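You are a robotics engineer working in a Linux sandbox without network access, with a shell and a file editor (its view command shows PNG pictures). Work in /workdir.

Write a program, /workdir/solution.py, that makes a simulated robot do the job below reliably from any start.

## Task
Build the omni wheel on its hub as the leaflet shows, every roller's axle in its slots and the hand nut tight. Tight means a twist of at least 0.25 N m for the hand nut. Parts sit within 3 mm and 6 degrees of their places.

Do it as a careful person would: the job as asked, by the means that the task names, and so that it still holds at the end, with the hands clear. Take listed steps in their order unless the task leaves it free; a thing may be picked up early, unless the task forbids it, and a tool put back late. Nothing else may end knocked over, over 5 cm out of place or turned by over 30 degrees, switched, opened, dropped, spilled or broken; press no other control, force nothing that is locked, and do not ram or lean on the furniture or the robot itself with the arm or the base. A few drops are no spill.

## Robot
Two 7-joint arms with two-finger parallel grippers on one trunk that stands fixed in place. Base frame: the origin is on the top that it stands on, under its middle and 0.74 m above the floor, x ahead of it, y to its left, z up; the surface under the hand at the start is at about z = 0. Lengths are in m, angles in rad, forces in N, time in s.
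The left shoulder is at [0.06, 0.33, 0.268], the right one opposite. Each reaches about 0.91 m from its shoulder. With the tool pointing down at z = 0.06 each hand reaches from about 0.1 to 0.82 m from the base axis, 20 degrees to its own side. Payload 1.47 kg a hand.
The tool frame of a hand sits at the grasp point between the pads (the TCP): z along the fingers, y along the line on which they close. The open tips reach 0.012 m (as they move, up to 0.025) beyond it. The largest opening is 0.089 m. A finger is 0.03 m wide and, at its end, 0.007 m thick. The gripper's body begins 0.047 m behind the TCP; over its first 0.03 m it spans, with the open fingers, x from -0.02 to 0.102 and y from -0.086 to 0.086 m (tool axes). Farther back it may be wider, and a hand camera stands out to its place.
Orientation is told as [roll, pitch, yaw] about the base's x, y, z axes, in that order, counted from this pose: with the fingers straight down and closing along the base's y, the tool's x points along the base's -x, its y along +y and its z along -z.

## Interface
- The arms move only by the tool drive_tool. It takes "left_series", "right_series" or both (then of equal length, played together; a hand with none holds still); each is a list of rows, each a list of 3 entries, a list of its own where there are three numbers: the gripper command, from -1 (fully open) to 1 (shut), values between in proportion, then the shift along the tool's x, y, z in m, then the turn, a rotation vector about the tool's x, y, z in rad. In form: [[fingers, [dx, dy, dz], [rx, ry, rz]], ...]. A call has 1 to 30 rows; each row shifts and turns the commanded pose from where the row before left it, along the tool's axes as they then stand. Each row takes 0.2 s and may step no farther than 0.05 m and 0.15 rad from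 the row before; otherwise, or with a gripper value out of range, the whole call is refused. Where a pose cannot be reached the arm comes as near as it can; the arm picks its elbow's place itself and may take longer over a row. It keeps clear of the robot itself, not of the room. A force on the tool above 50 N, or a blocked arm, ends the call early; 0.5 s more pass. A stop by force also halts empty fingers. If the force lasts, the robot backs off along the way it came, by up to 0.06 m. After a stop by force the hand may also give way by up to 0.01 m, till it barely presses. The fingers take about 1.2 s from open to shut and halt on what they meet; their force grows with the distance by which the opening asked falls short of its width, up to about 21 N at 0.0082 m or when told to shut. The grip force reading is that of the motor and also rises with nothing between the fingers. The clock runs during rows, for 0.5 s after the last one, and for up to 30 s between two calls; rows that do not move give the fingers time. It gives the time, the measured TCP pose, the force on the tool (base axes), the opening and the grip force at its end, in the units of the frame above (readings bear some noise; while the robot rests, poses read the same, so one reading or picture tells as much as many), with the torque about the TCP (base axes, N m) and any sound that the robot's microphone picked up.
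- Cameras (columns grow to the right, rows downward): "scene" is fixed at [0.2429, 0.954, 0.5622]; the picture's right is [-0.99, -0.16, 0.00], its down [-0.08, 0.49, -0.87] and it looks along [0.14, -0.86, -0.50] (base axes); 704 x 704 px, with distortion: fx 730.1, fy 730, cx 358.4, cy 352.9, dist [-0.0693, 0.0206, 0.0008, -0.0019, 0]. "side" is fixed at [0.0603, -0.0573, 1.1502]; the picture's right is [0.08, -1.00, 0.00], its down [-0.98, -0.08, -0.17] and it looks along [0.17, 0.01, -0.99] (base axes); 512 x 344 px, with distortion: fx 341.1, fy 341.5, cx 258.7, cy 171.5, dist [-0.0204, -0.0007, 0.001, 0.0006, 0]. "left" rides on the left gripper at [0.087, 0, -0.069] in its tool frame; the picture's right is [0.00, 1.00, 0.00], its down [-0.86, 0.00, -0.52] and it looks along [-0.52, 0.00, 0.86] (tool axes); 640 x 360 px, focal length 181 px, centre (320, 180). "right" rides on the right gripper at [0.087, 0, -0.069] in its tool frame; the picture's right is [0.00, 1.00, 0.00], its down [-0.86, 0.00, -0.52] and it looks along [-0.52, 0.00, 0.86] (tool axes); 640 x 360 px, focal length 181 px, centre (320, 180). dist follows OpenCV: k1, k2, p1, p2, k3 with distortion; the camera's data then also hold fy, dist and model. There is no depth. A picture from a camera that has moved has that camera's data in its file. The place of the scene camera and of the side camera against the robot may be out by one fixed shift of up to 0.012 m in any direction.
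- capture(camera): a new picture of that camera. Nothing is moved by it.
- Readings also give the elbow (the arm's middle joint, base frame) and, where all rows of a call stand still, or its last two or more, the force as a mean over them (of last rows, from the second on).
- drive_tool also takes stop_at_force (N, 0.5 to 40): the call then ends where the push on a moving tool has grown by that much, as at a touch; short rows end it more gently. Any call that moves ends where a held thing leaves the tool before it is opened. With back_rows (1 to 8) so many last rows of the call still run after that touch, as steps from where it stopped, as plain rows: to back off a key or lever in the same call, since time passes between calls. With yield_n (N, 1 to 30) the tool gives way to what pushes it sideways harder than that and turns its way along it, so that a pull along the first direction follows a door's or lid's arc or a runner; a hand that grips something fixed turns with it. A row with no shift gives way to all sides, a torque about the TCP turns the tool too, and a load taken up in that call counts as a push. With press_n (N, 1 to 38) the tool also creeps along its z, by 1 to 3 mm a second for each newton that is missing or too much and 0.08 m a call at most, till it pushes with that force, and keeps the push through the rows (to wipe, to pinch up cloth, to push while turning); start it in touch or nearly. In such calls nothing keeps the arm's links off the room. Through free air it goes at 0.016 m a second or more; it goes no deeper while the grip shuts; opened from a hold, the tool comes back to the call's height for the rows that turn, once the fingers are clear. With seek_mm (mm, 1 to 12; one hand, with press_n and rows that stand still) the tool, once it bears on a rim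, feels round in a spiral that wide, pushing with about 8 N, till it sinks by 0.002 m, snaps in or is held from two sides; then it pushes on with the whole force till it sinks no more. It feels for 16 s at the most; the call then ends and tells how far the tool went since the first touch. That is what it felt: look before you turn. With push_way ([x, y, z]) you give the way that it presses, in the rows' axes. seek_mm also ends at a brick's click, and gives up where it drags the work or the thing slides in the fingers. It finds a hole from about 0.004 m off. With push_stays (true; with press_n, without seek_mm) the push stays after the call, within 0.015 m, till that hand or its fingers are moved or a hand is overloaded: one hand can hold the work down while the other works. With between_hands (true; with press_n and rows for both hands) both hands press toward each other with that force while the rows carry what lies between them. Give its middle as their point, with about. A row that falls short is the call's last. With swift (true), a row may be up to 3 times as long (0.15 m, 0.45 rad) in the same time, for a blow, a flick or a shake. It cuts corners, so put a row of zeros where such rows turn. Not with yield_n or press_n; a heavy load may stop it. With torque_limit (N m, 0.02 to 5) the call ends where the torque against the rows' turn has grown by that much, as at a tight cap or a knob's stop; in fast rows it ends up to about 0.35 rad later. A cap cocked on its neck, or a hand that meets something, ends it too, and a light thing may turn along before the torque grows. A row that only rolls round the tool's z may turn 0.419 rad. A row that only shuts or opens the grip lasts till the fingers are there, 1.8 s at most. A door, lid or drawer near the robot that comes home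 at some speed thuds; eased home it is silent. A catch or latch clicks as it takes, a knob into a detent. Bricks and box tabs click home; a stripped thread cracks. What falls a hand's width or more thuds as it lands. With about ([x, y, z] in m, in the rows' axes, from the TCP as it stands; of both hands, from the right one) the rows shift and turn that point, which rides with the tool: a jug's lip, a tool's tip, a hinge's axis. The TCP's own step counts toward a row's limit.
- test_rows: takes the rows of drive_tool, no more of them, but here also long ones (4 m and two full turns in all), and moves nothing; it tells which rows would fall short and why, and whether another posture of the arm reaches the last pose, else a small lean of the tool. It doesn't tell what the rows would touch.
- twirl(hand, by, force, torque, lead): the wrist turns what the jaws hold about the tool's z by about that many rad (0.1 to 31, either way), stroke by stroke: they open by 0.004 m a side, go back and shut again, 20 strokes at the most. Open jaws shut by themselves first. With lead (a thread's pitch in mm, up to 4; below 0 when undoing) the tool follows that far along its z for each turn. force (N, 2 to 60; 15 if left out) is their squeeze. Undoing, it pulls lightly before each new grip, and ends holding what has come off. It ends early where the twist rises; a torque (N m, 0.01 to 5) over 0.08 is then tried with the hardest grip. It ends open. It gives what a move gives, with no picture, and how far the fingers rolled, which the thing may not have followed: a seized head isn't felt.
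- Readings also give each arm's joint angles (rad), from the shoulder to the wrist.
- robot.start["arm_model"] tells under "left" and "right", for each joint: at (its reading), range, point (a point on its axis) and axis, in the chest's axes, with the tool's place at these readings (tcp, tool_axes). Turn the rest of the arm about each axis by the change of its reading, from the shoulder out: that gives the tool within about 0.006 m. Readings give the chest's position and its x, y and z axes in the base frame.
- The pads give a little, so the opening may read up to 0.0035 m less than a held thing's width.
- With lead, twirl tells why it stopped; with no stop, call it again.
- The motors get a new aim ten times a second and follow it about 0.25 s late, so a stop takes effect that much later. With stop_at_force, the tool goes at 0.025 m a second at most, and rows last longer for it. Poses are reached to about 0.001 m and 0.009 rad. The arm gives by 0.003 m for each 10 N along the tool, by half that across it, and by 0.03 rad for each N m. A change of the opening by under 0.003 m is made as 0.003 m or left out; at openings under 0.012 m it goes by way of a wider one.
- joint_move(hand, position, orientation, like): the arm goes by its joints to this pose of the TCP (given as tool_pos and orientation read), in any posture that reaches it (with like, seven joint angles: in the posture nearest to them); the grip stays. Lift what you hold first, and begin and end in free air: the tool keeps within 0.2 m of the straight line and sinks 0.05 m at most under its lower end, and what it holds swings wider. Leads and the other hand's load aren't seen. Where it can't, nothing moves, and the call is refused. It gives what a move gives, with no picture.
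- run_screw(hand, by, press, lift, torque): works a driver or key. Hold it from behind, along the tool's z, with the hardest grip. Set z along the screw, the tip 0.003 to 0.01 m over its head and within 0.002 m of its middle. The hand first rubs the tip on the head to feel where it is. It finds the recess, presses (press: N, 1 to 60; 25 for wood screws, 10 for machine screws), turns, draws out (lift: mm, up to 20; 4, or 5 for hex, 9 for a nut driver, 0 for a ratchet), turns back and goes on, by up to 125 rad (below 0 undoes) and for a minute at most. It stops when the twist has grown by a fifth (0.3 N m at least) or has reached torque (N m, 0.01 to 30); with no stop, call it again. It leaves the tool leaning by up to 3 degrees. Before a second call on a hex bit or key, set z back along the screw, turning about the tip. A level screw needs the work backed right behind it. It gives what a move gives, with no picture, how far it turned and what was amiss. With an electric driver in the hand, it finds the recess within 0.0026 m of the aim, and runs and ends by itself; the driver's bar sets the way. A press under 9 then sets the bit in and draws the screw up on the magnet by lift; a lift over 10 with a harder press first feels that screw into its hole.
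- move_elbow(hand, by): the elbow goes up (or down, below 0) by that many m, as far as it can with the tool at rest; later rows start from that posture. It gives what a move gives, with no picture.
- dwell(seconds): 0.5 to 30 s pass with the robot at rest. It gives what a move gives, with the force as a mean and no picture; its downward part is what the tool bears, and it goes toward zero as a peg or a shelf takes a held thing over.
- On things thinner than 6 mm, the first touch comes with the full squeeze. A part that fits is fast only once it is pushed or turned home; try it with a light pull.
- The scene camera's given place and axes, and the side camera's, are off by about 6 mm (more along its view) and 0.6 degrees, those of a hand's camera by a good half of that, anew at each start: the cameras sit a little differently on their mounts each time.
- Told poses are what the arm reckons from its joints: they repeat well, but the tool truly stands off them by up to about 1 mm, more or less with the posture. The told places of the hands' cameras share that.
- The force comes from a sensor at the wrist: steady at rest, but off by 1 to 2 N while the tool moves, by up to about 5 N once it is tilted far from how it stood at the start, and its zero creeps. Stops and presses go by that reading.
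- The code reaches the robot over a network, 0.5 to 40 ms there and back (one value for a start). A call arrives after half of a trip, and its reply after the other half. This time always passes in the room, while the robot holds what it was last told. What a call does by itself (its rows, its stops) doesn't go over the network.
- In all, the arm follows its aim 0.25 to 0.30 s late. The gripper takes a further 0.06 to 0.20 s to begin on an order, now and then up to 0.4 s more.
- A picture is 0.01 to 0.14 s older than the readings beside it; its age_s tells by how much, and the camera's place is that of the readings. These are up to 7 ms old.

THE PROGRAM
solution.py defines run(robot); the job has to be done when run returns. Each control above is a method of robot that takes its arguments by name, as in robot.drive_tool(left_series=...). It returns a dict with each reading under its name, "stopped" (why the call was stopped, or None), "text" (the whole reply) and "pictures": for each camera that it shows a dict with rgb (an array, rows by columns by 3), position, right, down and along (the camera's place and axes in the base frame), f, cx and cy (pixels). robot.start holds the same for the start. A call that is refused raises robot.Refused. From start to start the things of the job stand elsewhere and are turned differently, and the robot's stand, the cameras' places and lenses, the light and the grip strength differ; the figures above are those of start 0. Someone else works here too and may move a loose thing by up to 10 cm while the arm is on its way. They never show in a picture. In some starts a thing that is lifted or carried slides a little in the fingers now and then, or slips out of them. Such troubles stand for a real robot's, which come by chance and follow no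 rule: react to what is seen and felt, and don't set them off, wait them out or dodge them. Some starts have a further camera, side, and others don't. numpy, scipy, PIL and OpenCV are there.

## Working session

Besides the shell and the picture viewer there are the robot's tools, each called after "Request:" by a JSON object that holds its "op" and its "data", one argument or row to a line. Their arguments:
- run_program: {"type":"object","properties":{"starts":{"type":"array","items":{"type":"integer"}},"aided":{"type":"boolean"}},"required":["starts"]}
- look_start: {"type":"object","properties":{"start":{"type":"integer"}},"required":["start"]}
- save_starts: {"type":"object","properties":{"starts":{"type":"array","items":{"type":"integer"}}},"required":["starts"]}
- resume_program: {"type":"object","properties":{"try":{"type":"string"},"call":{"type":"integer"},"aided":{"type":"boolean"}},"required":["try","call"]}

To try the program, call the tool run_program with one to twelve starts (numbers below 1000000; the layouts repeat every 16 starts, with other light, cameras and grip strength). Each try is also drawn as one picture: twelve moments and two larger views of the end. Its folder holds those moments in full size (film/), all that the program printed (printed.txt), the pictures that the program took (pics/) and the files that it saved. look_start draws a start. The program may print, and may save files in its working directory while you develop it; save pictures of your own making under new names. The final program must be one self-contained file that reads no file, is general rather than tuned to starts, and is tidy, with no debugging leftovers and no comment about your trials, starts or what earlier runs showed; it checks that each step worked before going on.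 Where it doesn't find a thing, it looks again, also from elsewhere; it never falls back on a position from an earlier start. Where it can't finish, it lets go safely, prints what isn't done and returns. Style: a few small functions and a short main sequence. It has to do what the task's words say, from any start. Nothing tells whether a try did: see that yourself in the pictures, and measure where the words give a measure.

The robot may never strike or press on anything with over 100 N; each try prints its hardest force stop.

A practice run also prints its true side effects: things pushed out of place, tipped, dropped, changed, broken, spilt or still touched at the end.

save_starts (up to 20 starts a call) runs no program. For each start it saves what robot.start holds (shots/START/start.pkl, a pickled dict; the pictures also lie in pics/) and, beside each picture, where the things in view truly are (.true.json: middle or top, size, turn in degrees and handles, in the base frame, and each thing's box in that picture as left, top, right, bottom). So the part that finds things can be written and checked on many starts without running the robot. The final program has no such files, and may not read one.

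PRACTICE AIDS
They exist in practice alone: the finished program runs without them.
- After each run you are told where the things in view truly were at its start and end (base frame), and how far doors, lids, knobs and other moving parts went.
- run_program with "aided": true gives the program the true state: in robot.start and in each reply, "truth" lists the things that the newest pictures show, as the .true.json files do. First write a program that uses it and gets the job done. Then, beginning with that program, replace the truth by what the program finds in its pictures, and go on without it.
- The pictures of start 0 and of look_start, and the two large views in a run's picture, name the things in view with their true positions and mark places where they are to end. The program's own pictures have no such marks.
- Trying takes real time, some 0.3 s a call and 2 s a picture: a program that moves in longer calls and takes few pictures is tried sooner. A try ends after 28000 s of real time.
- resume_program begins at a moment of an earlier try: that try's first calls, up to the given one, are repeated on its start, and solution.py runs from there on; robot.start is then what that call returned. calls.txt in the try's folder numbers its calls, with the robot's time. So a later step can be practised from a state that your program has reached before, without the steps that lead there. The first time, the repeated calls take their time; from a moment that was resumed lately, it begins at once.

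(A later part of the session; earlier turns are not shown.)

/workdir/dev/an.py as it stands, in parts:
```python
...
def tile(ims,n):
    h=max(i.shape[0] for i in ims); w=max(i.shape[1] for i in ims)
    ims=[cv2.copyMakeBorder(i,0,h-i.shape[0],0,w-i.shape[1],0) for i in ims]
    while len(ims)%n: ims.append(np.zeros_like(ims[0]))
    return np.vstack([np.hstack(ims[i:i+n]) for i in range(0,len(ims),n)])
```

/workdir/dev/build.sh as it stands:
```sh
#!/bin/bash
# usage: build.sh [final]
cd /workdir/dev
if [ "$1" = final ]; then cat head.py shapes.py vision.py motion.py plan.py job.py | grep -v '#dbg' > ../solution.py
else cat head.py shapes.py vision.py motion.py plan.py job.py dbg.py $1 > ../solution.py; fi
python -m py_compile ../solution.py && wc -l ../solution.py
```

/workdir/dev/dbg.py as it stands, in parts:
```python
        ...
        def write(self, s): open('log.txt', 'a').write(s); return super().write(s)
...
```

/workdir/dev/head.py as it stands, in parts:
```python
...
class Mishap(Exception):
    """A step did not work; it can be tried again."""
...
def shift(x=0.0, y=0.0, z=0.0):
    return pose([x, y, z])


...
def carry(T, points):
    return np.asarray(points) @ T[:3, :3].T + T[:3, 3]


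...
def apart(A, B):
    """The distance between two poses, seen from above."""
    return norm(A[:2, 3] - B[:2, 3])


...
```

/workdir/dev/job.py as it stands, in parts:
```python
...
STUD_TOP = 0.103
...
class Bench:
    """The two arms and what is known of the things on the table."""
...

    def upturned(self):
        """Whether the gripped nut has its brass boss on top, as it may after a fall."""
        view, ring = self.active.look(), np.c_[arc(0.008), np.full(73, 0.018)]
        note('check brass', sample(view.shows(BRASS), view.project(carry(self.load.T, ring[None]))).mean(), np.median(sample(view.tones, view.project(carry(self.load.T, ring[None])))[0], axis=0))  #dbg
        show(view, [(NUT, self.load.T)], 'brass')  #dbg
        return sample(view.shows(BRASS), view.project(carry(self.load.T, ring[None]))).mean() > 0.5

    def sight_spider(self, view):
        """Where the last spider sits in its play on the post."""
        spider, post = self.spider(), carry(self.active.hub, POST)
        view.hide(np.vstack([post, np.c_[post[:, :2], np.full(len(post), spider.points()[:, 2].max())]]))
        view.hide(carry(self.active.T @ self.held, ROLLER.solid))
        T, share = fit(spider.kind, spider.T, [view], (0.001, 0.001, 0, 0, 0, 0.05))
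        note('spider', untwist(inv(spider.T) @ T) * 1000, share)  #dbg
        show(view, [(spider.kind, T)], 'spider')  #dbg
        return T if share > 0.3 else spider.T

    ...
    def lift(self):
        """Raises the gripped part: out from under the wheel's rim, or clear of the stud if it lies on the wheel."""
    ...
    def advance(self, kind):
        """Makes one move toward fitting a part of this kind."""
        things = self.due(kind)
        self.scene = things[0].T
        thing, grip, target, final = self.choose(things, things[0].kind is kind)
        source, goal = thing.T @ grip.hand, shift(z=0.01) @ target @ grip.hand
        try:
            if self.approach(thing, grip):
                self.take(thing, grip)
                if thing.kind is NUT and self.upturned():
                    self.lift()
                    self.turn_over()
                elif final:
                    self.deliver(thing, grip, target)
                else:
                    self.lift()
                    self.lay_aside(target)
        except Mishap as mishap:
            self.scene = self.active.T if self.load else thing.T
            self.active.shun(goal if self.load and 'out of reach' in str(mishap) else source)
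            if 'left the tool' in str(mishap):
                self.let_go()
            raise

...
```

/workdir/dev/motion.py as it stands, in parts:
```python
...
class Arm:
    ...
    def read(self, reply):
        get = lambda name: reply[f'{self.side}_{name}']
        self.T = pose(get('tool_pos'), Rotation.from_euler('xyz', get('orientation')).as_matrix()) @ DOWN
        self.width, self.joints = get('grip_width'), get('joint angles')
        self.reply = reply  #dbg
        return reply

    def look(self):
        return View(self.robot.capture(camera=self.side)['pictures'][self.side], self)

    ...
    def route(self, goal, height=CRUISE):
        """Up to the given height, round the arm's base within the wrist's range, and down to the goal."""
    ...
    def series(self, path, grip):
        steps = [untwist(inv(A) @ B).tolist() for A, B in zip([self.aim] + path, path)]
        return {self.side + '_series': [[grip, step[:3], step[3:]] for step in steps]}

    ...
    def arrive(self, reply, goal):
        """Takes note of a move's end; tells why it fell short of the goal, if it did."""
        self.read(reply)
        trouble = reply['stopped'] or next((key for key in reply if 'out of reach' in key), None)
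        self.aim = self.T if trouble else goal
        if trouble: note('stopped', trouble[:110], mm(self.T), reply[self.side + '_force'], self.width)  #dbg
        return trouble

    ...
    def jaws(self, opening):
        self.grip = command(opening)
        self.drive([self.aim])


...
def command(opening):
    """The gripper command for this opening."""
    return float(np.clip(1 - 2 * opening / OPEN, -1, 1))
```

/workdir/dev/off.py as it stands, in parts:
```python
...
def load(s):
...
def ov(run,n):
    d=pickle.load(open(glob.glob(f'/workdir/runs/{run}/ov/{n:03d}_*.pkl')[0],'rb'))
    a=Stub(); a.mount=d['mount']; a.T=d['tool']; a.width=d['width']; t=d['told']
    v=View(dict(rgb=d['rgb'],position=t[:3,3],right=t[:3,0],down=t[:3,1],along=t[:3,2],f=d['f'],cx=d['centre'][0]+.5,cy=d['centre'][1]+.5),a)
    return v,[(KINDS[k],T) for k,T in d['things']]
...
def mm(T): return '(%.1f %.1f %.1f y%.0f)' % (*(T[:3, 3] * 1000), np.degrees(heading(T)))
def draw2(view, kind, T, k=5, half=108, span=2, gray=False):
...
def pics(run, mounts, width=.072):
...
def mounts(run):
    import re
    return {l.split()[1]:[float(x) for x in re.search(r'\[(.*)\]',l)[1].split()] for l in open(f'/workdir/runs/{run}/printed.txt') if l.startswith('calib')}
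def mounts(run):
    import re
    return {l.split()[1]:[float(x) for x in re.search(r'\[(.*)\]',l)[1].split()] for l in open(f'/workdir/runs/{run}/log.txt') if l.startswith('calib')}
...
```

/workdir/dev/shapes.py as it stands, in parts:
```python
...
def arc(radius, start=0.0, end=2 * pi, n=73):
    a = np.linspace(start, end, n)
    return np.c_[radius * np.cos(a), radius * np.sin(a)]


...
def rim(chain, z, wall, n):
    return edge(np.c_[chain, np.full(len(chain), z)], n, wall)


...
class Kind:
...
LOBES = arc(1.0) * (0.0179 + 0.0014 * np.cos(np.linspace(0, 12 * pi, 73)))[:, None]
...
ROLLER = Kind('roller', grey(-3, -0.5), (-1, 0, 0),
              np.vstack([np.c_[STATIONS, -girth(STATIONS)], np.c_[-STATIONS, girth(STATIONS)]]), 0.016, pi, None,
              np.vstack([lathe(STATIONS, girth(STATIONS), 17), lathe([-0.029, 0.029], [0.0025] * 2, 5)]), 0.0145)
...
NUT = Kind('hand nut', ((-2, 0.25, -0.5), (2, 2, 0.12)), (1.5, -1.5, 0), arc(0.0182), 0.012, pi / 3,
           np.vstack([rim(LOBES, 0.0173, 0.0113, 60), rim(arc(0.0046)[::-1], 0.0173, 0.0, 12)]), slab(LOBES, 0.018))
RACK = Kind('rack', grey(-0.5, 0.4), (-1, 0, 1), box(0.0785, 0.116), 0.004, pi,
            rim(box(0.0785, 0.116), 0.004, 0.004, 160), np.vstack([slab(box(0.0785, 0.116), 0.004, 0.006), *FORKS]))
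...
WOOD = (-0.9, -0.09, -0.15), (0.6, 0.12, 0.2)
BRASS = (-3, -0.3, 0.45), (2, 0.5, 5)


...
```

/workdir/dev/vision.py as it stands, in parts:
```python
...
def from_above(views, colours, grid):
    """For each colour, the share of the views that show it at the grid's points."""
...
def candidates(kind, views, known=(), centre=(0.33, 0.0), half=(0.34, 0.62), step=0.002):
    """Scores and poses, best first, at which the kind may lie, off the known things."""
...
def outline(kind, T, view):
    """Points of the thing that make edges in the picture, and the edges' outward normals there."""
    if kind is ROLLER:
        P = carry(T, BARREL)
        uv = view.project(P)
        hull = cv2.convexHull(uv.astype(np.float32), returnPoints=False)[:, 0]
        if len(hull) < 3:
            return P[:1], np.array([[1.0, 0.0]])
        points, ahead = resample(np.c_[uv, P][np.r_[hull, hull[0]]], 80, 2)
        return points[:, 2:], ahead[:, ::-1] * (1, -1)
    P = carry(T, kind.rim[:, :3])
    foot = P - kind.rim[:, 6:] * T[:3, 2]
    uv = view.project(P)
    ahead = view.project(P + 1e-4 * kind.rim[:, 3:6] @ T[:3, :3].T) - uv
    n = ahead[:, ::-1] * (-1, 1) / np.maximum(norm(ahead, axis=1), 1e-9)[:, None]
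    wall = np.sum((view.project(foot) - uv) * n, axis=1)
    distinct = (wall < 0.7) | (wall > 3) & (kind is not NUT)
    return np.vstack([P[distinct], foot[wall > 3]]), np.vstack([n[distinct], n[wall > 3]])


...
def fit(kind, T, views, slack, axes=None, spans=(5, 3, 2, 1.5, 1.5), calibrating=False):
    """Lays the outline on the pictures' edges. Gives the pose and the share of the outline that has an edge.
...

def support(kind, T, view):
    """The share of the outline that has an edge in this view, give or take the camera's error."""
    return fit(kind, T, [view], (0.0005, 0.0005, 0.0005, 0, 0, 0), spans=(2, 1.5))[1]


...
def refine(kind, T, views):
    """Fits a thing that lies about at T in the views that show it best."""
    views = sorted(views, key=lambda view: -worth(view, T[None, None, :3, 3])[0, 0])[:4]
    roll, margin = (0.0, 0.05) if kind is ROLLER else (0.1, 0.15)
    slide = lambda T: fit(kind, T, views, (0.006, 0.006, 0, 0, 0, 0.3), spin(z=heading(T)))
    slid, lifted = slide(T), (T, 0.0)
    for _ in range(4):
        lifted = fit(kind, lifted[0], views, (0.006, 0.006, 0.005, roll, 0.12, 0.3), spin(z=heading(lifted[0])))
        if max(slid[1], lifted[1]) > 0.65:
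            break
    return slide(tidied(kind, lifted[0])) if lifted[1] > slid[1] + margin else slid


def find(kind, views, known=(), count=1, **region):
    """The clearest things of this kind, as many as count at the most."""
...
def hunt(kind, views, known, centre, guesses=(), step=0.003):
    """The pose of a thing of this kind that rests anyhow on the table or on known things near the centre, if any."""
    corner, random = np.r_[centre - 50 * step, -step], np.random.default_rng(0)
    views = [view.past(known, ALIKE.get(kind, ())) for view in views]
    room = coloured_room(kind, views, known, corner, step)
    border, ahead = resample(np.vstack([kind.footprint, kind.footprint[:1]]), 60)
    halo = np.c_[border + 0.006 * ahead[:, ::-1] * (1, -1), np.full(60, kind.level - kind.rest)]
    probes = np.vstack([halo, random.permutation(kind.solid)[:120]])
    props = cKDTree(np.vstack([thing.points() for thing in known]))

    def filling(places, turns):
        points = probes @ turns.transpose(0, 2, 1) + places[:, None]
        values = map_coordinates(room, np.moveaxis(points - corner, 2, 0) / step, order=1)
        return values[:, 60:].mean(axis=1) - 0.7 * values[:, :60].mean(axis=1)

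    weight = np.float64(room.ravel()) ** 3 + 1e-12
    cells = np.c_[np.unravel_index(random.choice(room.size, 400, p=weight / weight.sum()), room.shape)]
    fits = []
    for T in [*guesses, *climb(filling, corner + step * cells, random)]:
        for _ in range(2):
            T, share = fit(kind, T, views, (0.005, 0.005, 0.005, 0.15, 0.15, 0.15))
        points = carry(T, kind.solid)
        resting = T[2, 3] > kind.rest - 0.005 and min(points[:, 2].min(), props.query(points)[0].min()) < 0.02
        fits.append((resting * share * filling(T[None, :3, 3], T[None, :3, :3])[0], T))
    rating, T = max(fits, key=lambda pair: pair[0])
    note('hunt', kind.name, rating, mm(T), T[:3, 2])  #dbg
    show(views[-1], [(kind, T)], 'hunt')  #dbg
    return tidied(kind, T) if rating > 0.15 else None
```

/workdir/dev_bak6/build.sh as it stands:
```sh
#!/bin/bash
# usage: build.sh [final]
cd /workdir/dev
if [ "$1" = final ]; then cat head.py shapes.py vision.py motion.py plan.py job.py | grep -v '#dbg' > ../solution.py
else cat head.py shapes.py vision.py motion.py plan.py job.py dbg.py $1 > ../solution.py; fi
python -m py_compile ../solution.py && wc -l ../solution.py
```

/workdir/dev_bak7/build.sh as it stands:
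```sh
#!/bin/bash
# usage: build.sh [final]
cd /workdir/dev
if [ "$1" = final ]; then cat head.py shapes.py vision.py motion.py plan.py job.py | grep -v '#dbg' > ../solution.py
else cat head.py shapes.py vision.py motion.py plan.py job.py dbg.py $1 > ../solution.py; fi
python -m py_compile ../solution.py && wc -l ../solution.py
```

```bash
cd /workdir && python - <<'E'
def sub(f,a,b):
    s=open(f).read(); assert s.count(a)==1,(f,a,s.count(a)); open(f,'w').write(s.replace(a,b))
sub('dev/shapes.py',"RACK = Kind('rack',","""UPTURNED = Kind('upturned nut', ((-3, -0.3, 0.33), (2, 0.35, 5)), NUT.tint, None, 0.0, pi / 3,
                np.vstack([rim(LOBES, 0.0117, 0.011, 60), rim(arc(0.0104)[::-1], 0.0177, 0.0, 30)]), None)
RACK = Kind('rack',""")
sub('dev/shapes.py',"BRASS = (-3, -0.3, 0.45), (2, 0.5, 5)\n","")
sub('dev/vision.py',"(kind is not NUT)","(kind not in (NUT, UPTURNED))")
sub('dev/vision.py','''def support(kind, T, view):''','''def facing(kind, T, views):
    """The kind, or the upturned nut if the nut's brass boss shows on top, as it may after a fall."""
    boss = carry(T, np.c_[arc(0.008), np.full(73, 0.018)])[None]
    return UPTURNED if kind is NUT and from_above(views, [UPTURNED.colour], boss).mean() > 0.25 else kind


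def support(kind, T, view):''')
sub('dev/vision.py',"return fit(kind, T, [view], (0.0005,","return fit(facing(kind, T, [view]), T, [view], (0.0005,")
sub('dev/vision.py',"    roll, margin = (0.0, 0.05) if kind is ROLLER else (0.1, 0.15)\n","    kind = facing(kind, T, views)\n    roll, margin = (0.0, 0.05) if kind is ROLLER else (0.1, 0.15)\n")
s=open('dev/job.py').read()
a=s.index('    def upturned(self):'); b=s.index('    def sight_spider')
open('dev/job.py','w').write(s[:a]+s[b:])
sub('dev/job.py',"if thing.kind is NUT and self.upturned():","if thing.kind is NUT and facing(NUT, thing.T, [self.active.look()]) is UPTURNED:")
E
cat > /tmp/flip.py <<'E'
exec(open('/workdir/dev/off.py').read())
import os
res=[]; ims=[]
for f in sorted(sum((glob.glob(f'/workdir/runs/0{r}_start*/ov/*_{t}.pkl') for r in (28,29,30,31,33,36) for t in ('again','lost','brass')),[])):
    d=pickle.load(open(f,'rb'))
    if d['things'][0][0]!='hand nut': continue
    run=f.split('/')[3]; n=int(os.path.basename(f)[:3])
    v,th=ov(run,n); T=th[0][1]
    boss = carry(T, np.c_[arc(0.008), np.full(73, 0.018)])[None]
    b=from_above([v], [UPTURNED.colour], boss).mean()
    T2,sh=refine(NUT,T,[v]); s=support(NUT,T2,v)
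    tag=os.path.basename(f)[4:-4]; tag='brass' if tag=='brass' else 'far' if v.tool[2,3]>.1 else 'near'
    res.append((run,n,tag,b,s,norm((T2-T)[:3,3])*1000))
    if b>.25 and tag!='brass' and (s<.6 or len(ims)<4): ims.append(draw2(v,UPTURNED,T2,4,50)); print(run,n,s)
for tag in ('far','near','brass'):
    r=[x for x in res if x[2]==tag]; b=np.array([x[3] for x in r]); s=np.array([x[4] for x in r]); d=np.array([x[5] for x in r])
    print(tag,len(r),'low max',np.sort(b[b<.25])[-4:],'high min',np.sort(b[b>.25])[:5],'support up',np.sort(s[b>.25])[:8],np.median(s[b>.25]),'moved',np.sort(d[b>.25])[-4:],'support normal',np.sort(s[b<.25])[:5])
cv2.imwrite('/workdir/v/a.png',tile(ims[:8],4))
E
python /tmp/flip.py
```

```text
031_start35 4 1.0
031_start35 5 0.7430284629491243
031_start35 7 0.9571428571428572
031_start42 7 1.0
031_start42 22 0.5530802384018898
far 136 low max [0.   0.   0.05 0.06] high min [0.56 0.78 0.78 0.79 0.99] support up [0.79 0.84 0.86 0.86 0.89 0.91 0.92 0.92] 1.0 moved [0.8  0.86 2.21 2.38] support normal [0.   0.   0.83 0.85 0.9 ]
near 133 low max [0.   0.   0.   0.02] high min [0.89 0.98 0.99 0.99 1.  ] support up [0.55 0.72 0.74 0.76 0.76 0.77 0.77 0.77] 0.8190707820890979 moved [1.9  1.99 2.15 5.53] support normal [0.   0.05 0.1  0.55 0.87]
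brass 65 low max [0. 0. 0. 0.] high min [0.97 0.97 1.   1.   1.  ] support up [0.4  0.4  0.41 0.42 0.42 0.42 0.43 0.44] 0.4819009387583444 moved [2.11 2.33 2.8  3.7 ] support normal [0.69 0.79 0.79 0.81 0.83]
```

View /workdir/v/a.png

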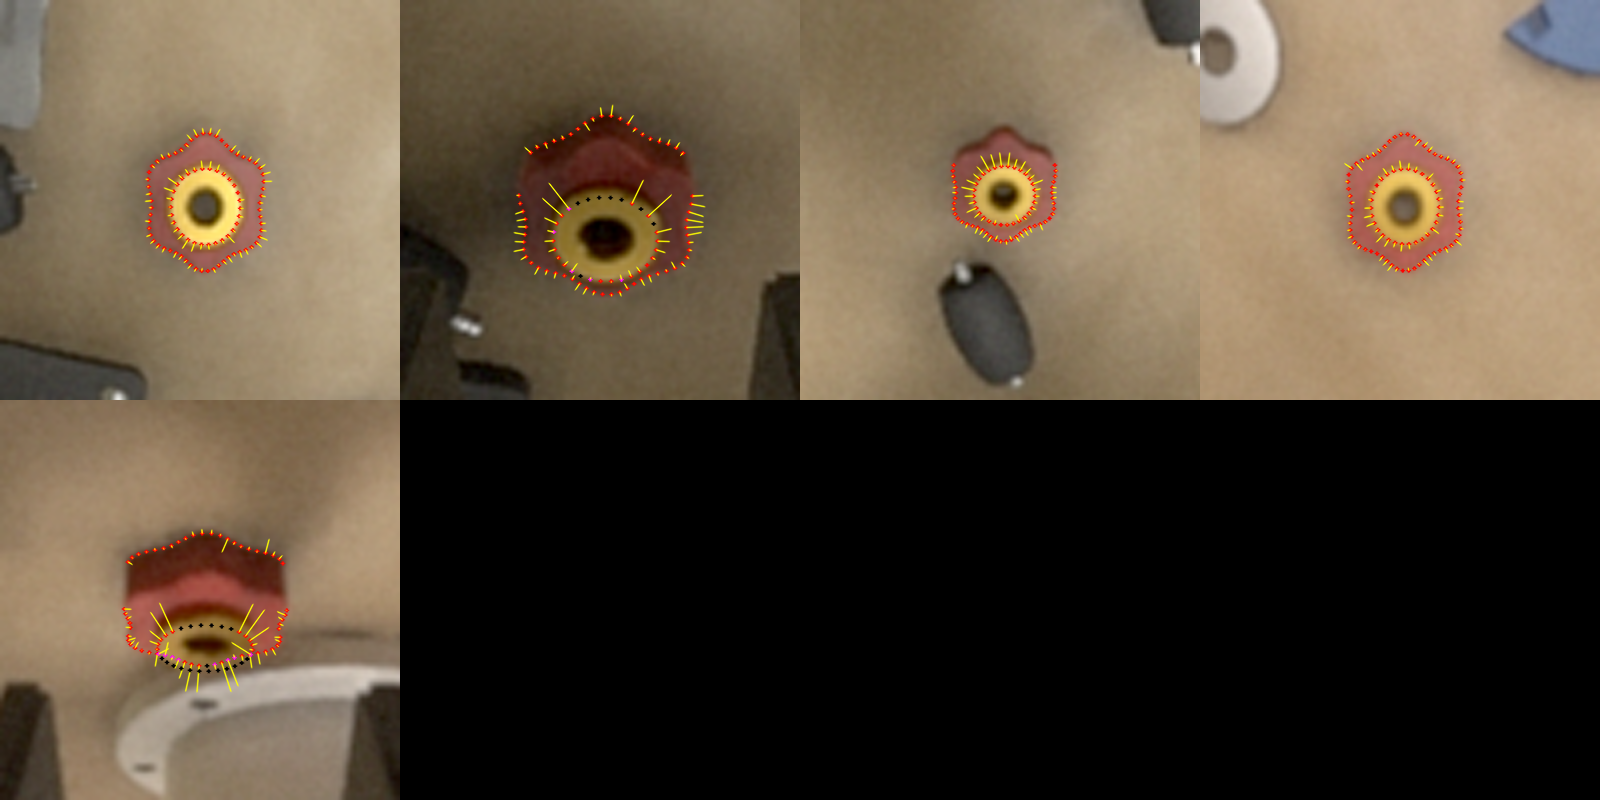

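```bash
cd /workdir && sed -i 's/rim(arc(0.0104)\[::-1\], 0.0177, 0.0, 30)/rim(arc(0.011)[::-1], 0.0172, 0.0, 30)/' dev/shapes.py && python /tmp/flip.py | tail -3 && cat > /tmp/f2.py <<'E'
exec(open('/workdir/dev/off.py').read())
def note(*a): print(*a)
for run in ('036_start6','036_start7','036_start13'):
    V=pics(run,mounts(run),.0888)
    ks=[k for k in V if abs(V[k].tool[2,3]-.24)<.002]
    vs=[V[k] for k in ks[-8:]]
    print(run,ks[-8:]); print([(round(float(s),2),mm(T)) for s,T in candidates(NUT,vs)[:3]]); find(NUT,vs)
    for v in vs: 
        c=candidates(NUT,[v])[:1]
        if c: print('   single',round(float(c[0][0]),2),mm(c[0][1]), facing(NUT,c[0][1],[v]).name)
E
python /tmp/f2.py
```

```text
far 136 low max [0.   0.   0.05 0.06] high min [0.56 0.78 0.78 0.79 0.99] support up [0.89 0.91 0.95 0.97 0.98 0.98 0.98 0.98] 1.0 moved [0.86 0.87 2.12 2.46] support normal [0.   0.   0.83 0.85 0.9 ]
near 133 low max [0.   0.   0.   0.02] high min [0.89 0.98 0.99 0.99 1.  ] support up [0.62 0.76 0.82 0.83 0.83 0.84 0.85 0.85] 0.893803566702045 moved [1.79 1.86 1.98 5.48] support normal [0.   0.05 0.1  0.55 0.87]
brass 65 low max [0. 0. 0. 0.] high min [0.97 0.97 1.   1.   1.  ] support up [0.4  0.4  0.4  0.41 0.45 0.45 0.46 0.47] 0.4950103789567947 moved [1.84 1.93 1.97 2.18] support normal [0.69 0.79 0.79 0.81 0.83]
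036_start6 [172, 176, 180, 185, 194, 198, 202, 207]
[(0.54, '(442.0 42.0 0.0 y0)')]
find hand nut [(0.38, '(439.4 41.4 0.0 y2)')]
   single 0.6 (440.0 40.0 0.0 y0) upturned nut
   single 0.49 (438.0 40.0 0.0 y0) upturned nut
   single 0.54 (442.0 42.0 0.0 y0) upturned nut
   single 0.55 (442.0 48.0 0.0 y0) upturned nut
   single 0.53 (430.0 54.0 0.0 y0) hand nut
036_start7 [228, 232, 237, 241, 249, 253, 258, 262]
[(0.58, '(482.0 0.0 0.0 y0)')]
find hand nut [(0.44, '(480.0 0.3 0.0 y61)')]
   single 0.6 (480.0 0.0 0.0 y0) upturned nut
   single 0.51 (478.0 0.0 0.0 y0) upturned nut
   single 0.61 (482.0 2.0 0.0 y0) upturned nut
   single 0.52 (480.0 4.0 0.0 y0) upturned nut
036_start13 [171, 176, 180, 184, 193, 198, 202, 206]
[(0.53, '(284.0 142.0 0.0 y0)')]
find hand nut [(0.36, '(283.5 140.7 3.2 y-11)')]
   single 0.57 (286.0 140.0 0.0 y0) upturned nut
   single 0.44 (284.0 140.0 0.0 y0) upturned nut
   single 0.33 (268.0 134.0 0.0 y0) hand nut
   single 0.54 (284.0 142.0 0.0 y0) upturned nut
   single 0.54 (288.0 140.0 0.0 y0) upturned nut
   single 0.56 (286.0 142.0 0.0 y0) upturned nut
   single 0.56 (286.0 146.0 0.0 y0) upturned nut
```

```bash
cd /workdir && python - <<'E'
def sub(f,a,b):
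    s=open(f).read(); assert s.count(a)==1,(f,a,s.count(a)); open(f,'w').write(s.replace(a,b))
sub('dev/vision.py',"T, share = fit(kind, T, views, (0.005, 0.005, 0.005, 0.15, 0.15, 0.15))","T, share = fit(facing(kind, T, views), T, views, (0.005, 0.005, 0.005, 0.15, 0.15, 0.15))")
E
cat > dev/x7.py <<'E'
# sabotage: the nut leaves the moving hand twice, then the program goes on
_deliver = Bench.deliver; _turn = Bench.turn_over
_rng = [None]; _count = [0]
def _drop(bench, thing, grip, seat):
    robot, arm = bench.robot, bench.active
    if thing.kind is not NUT or _count[0] >= 2 or apart(thing.T, seat) < .01: return _deliver(bench, thing, grip, seat)
    if _rng[0] is None: _rng[0] = np.random.default_rng(int(robot.start['pictures']['left']['rgb'].sum()))
    _count[0] += 1
    bench.lift()
    path = arm.route(shift(z=STUD_TOP + 0.006 - seat[2, 3]) @ seat @ inv(bench.held))[:30]
    k = int(_rng[0].integers(1, max(2, len(path) - 3))); path = path[:k + 4]
    S = arm.series(path, 1.0)
    for r in S[arm.side + '_series'][k:]: r[0] = command(grip.width + .006)
    arm.arrive(robot.drive_tool(**S), path[-1]); arm.jaws(0.0)
    raise Mishap(f'left the tool DROP row {k} off {apart(path[k], arm.hub) * 1000:.0f} z {path[k][2, 3] * 1000:.0f}')
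def _over(bench): print('TURN'); _turn(bench)
Bench.deliver = _drop; Bench.turn_over = _over
E
dev/build.sh x7.py
```

```text
1328 ../solution.py
```

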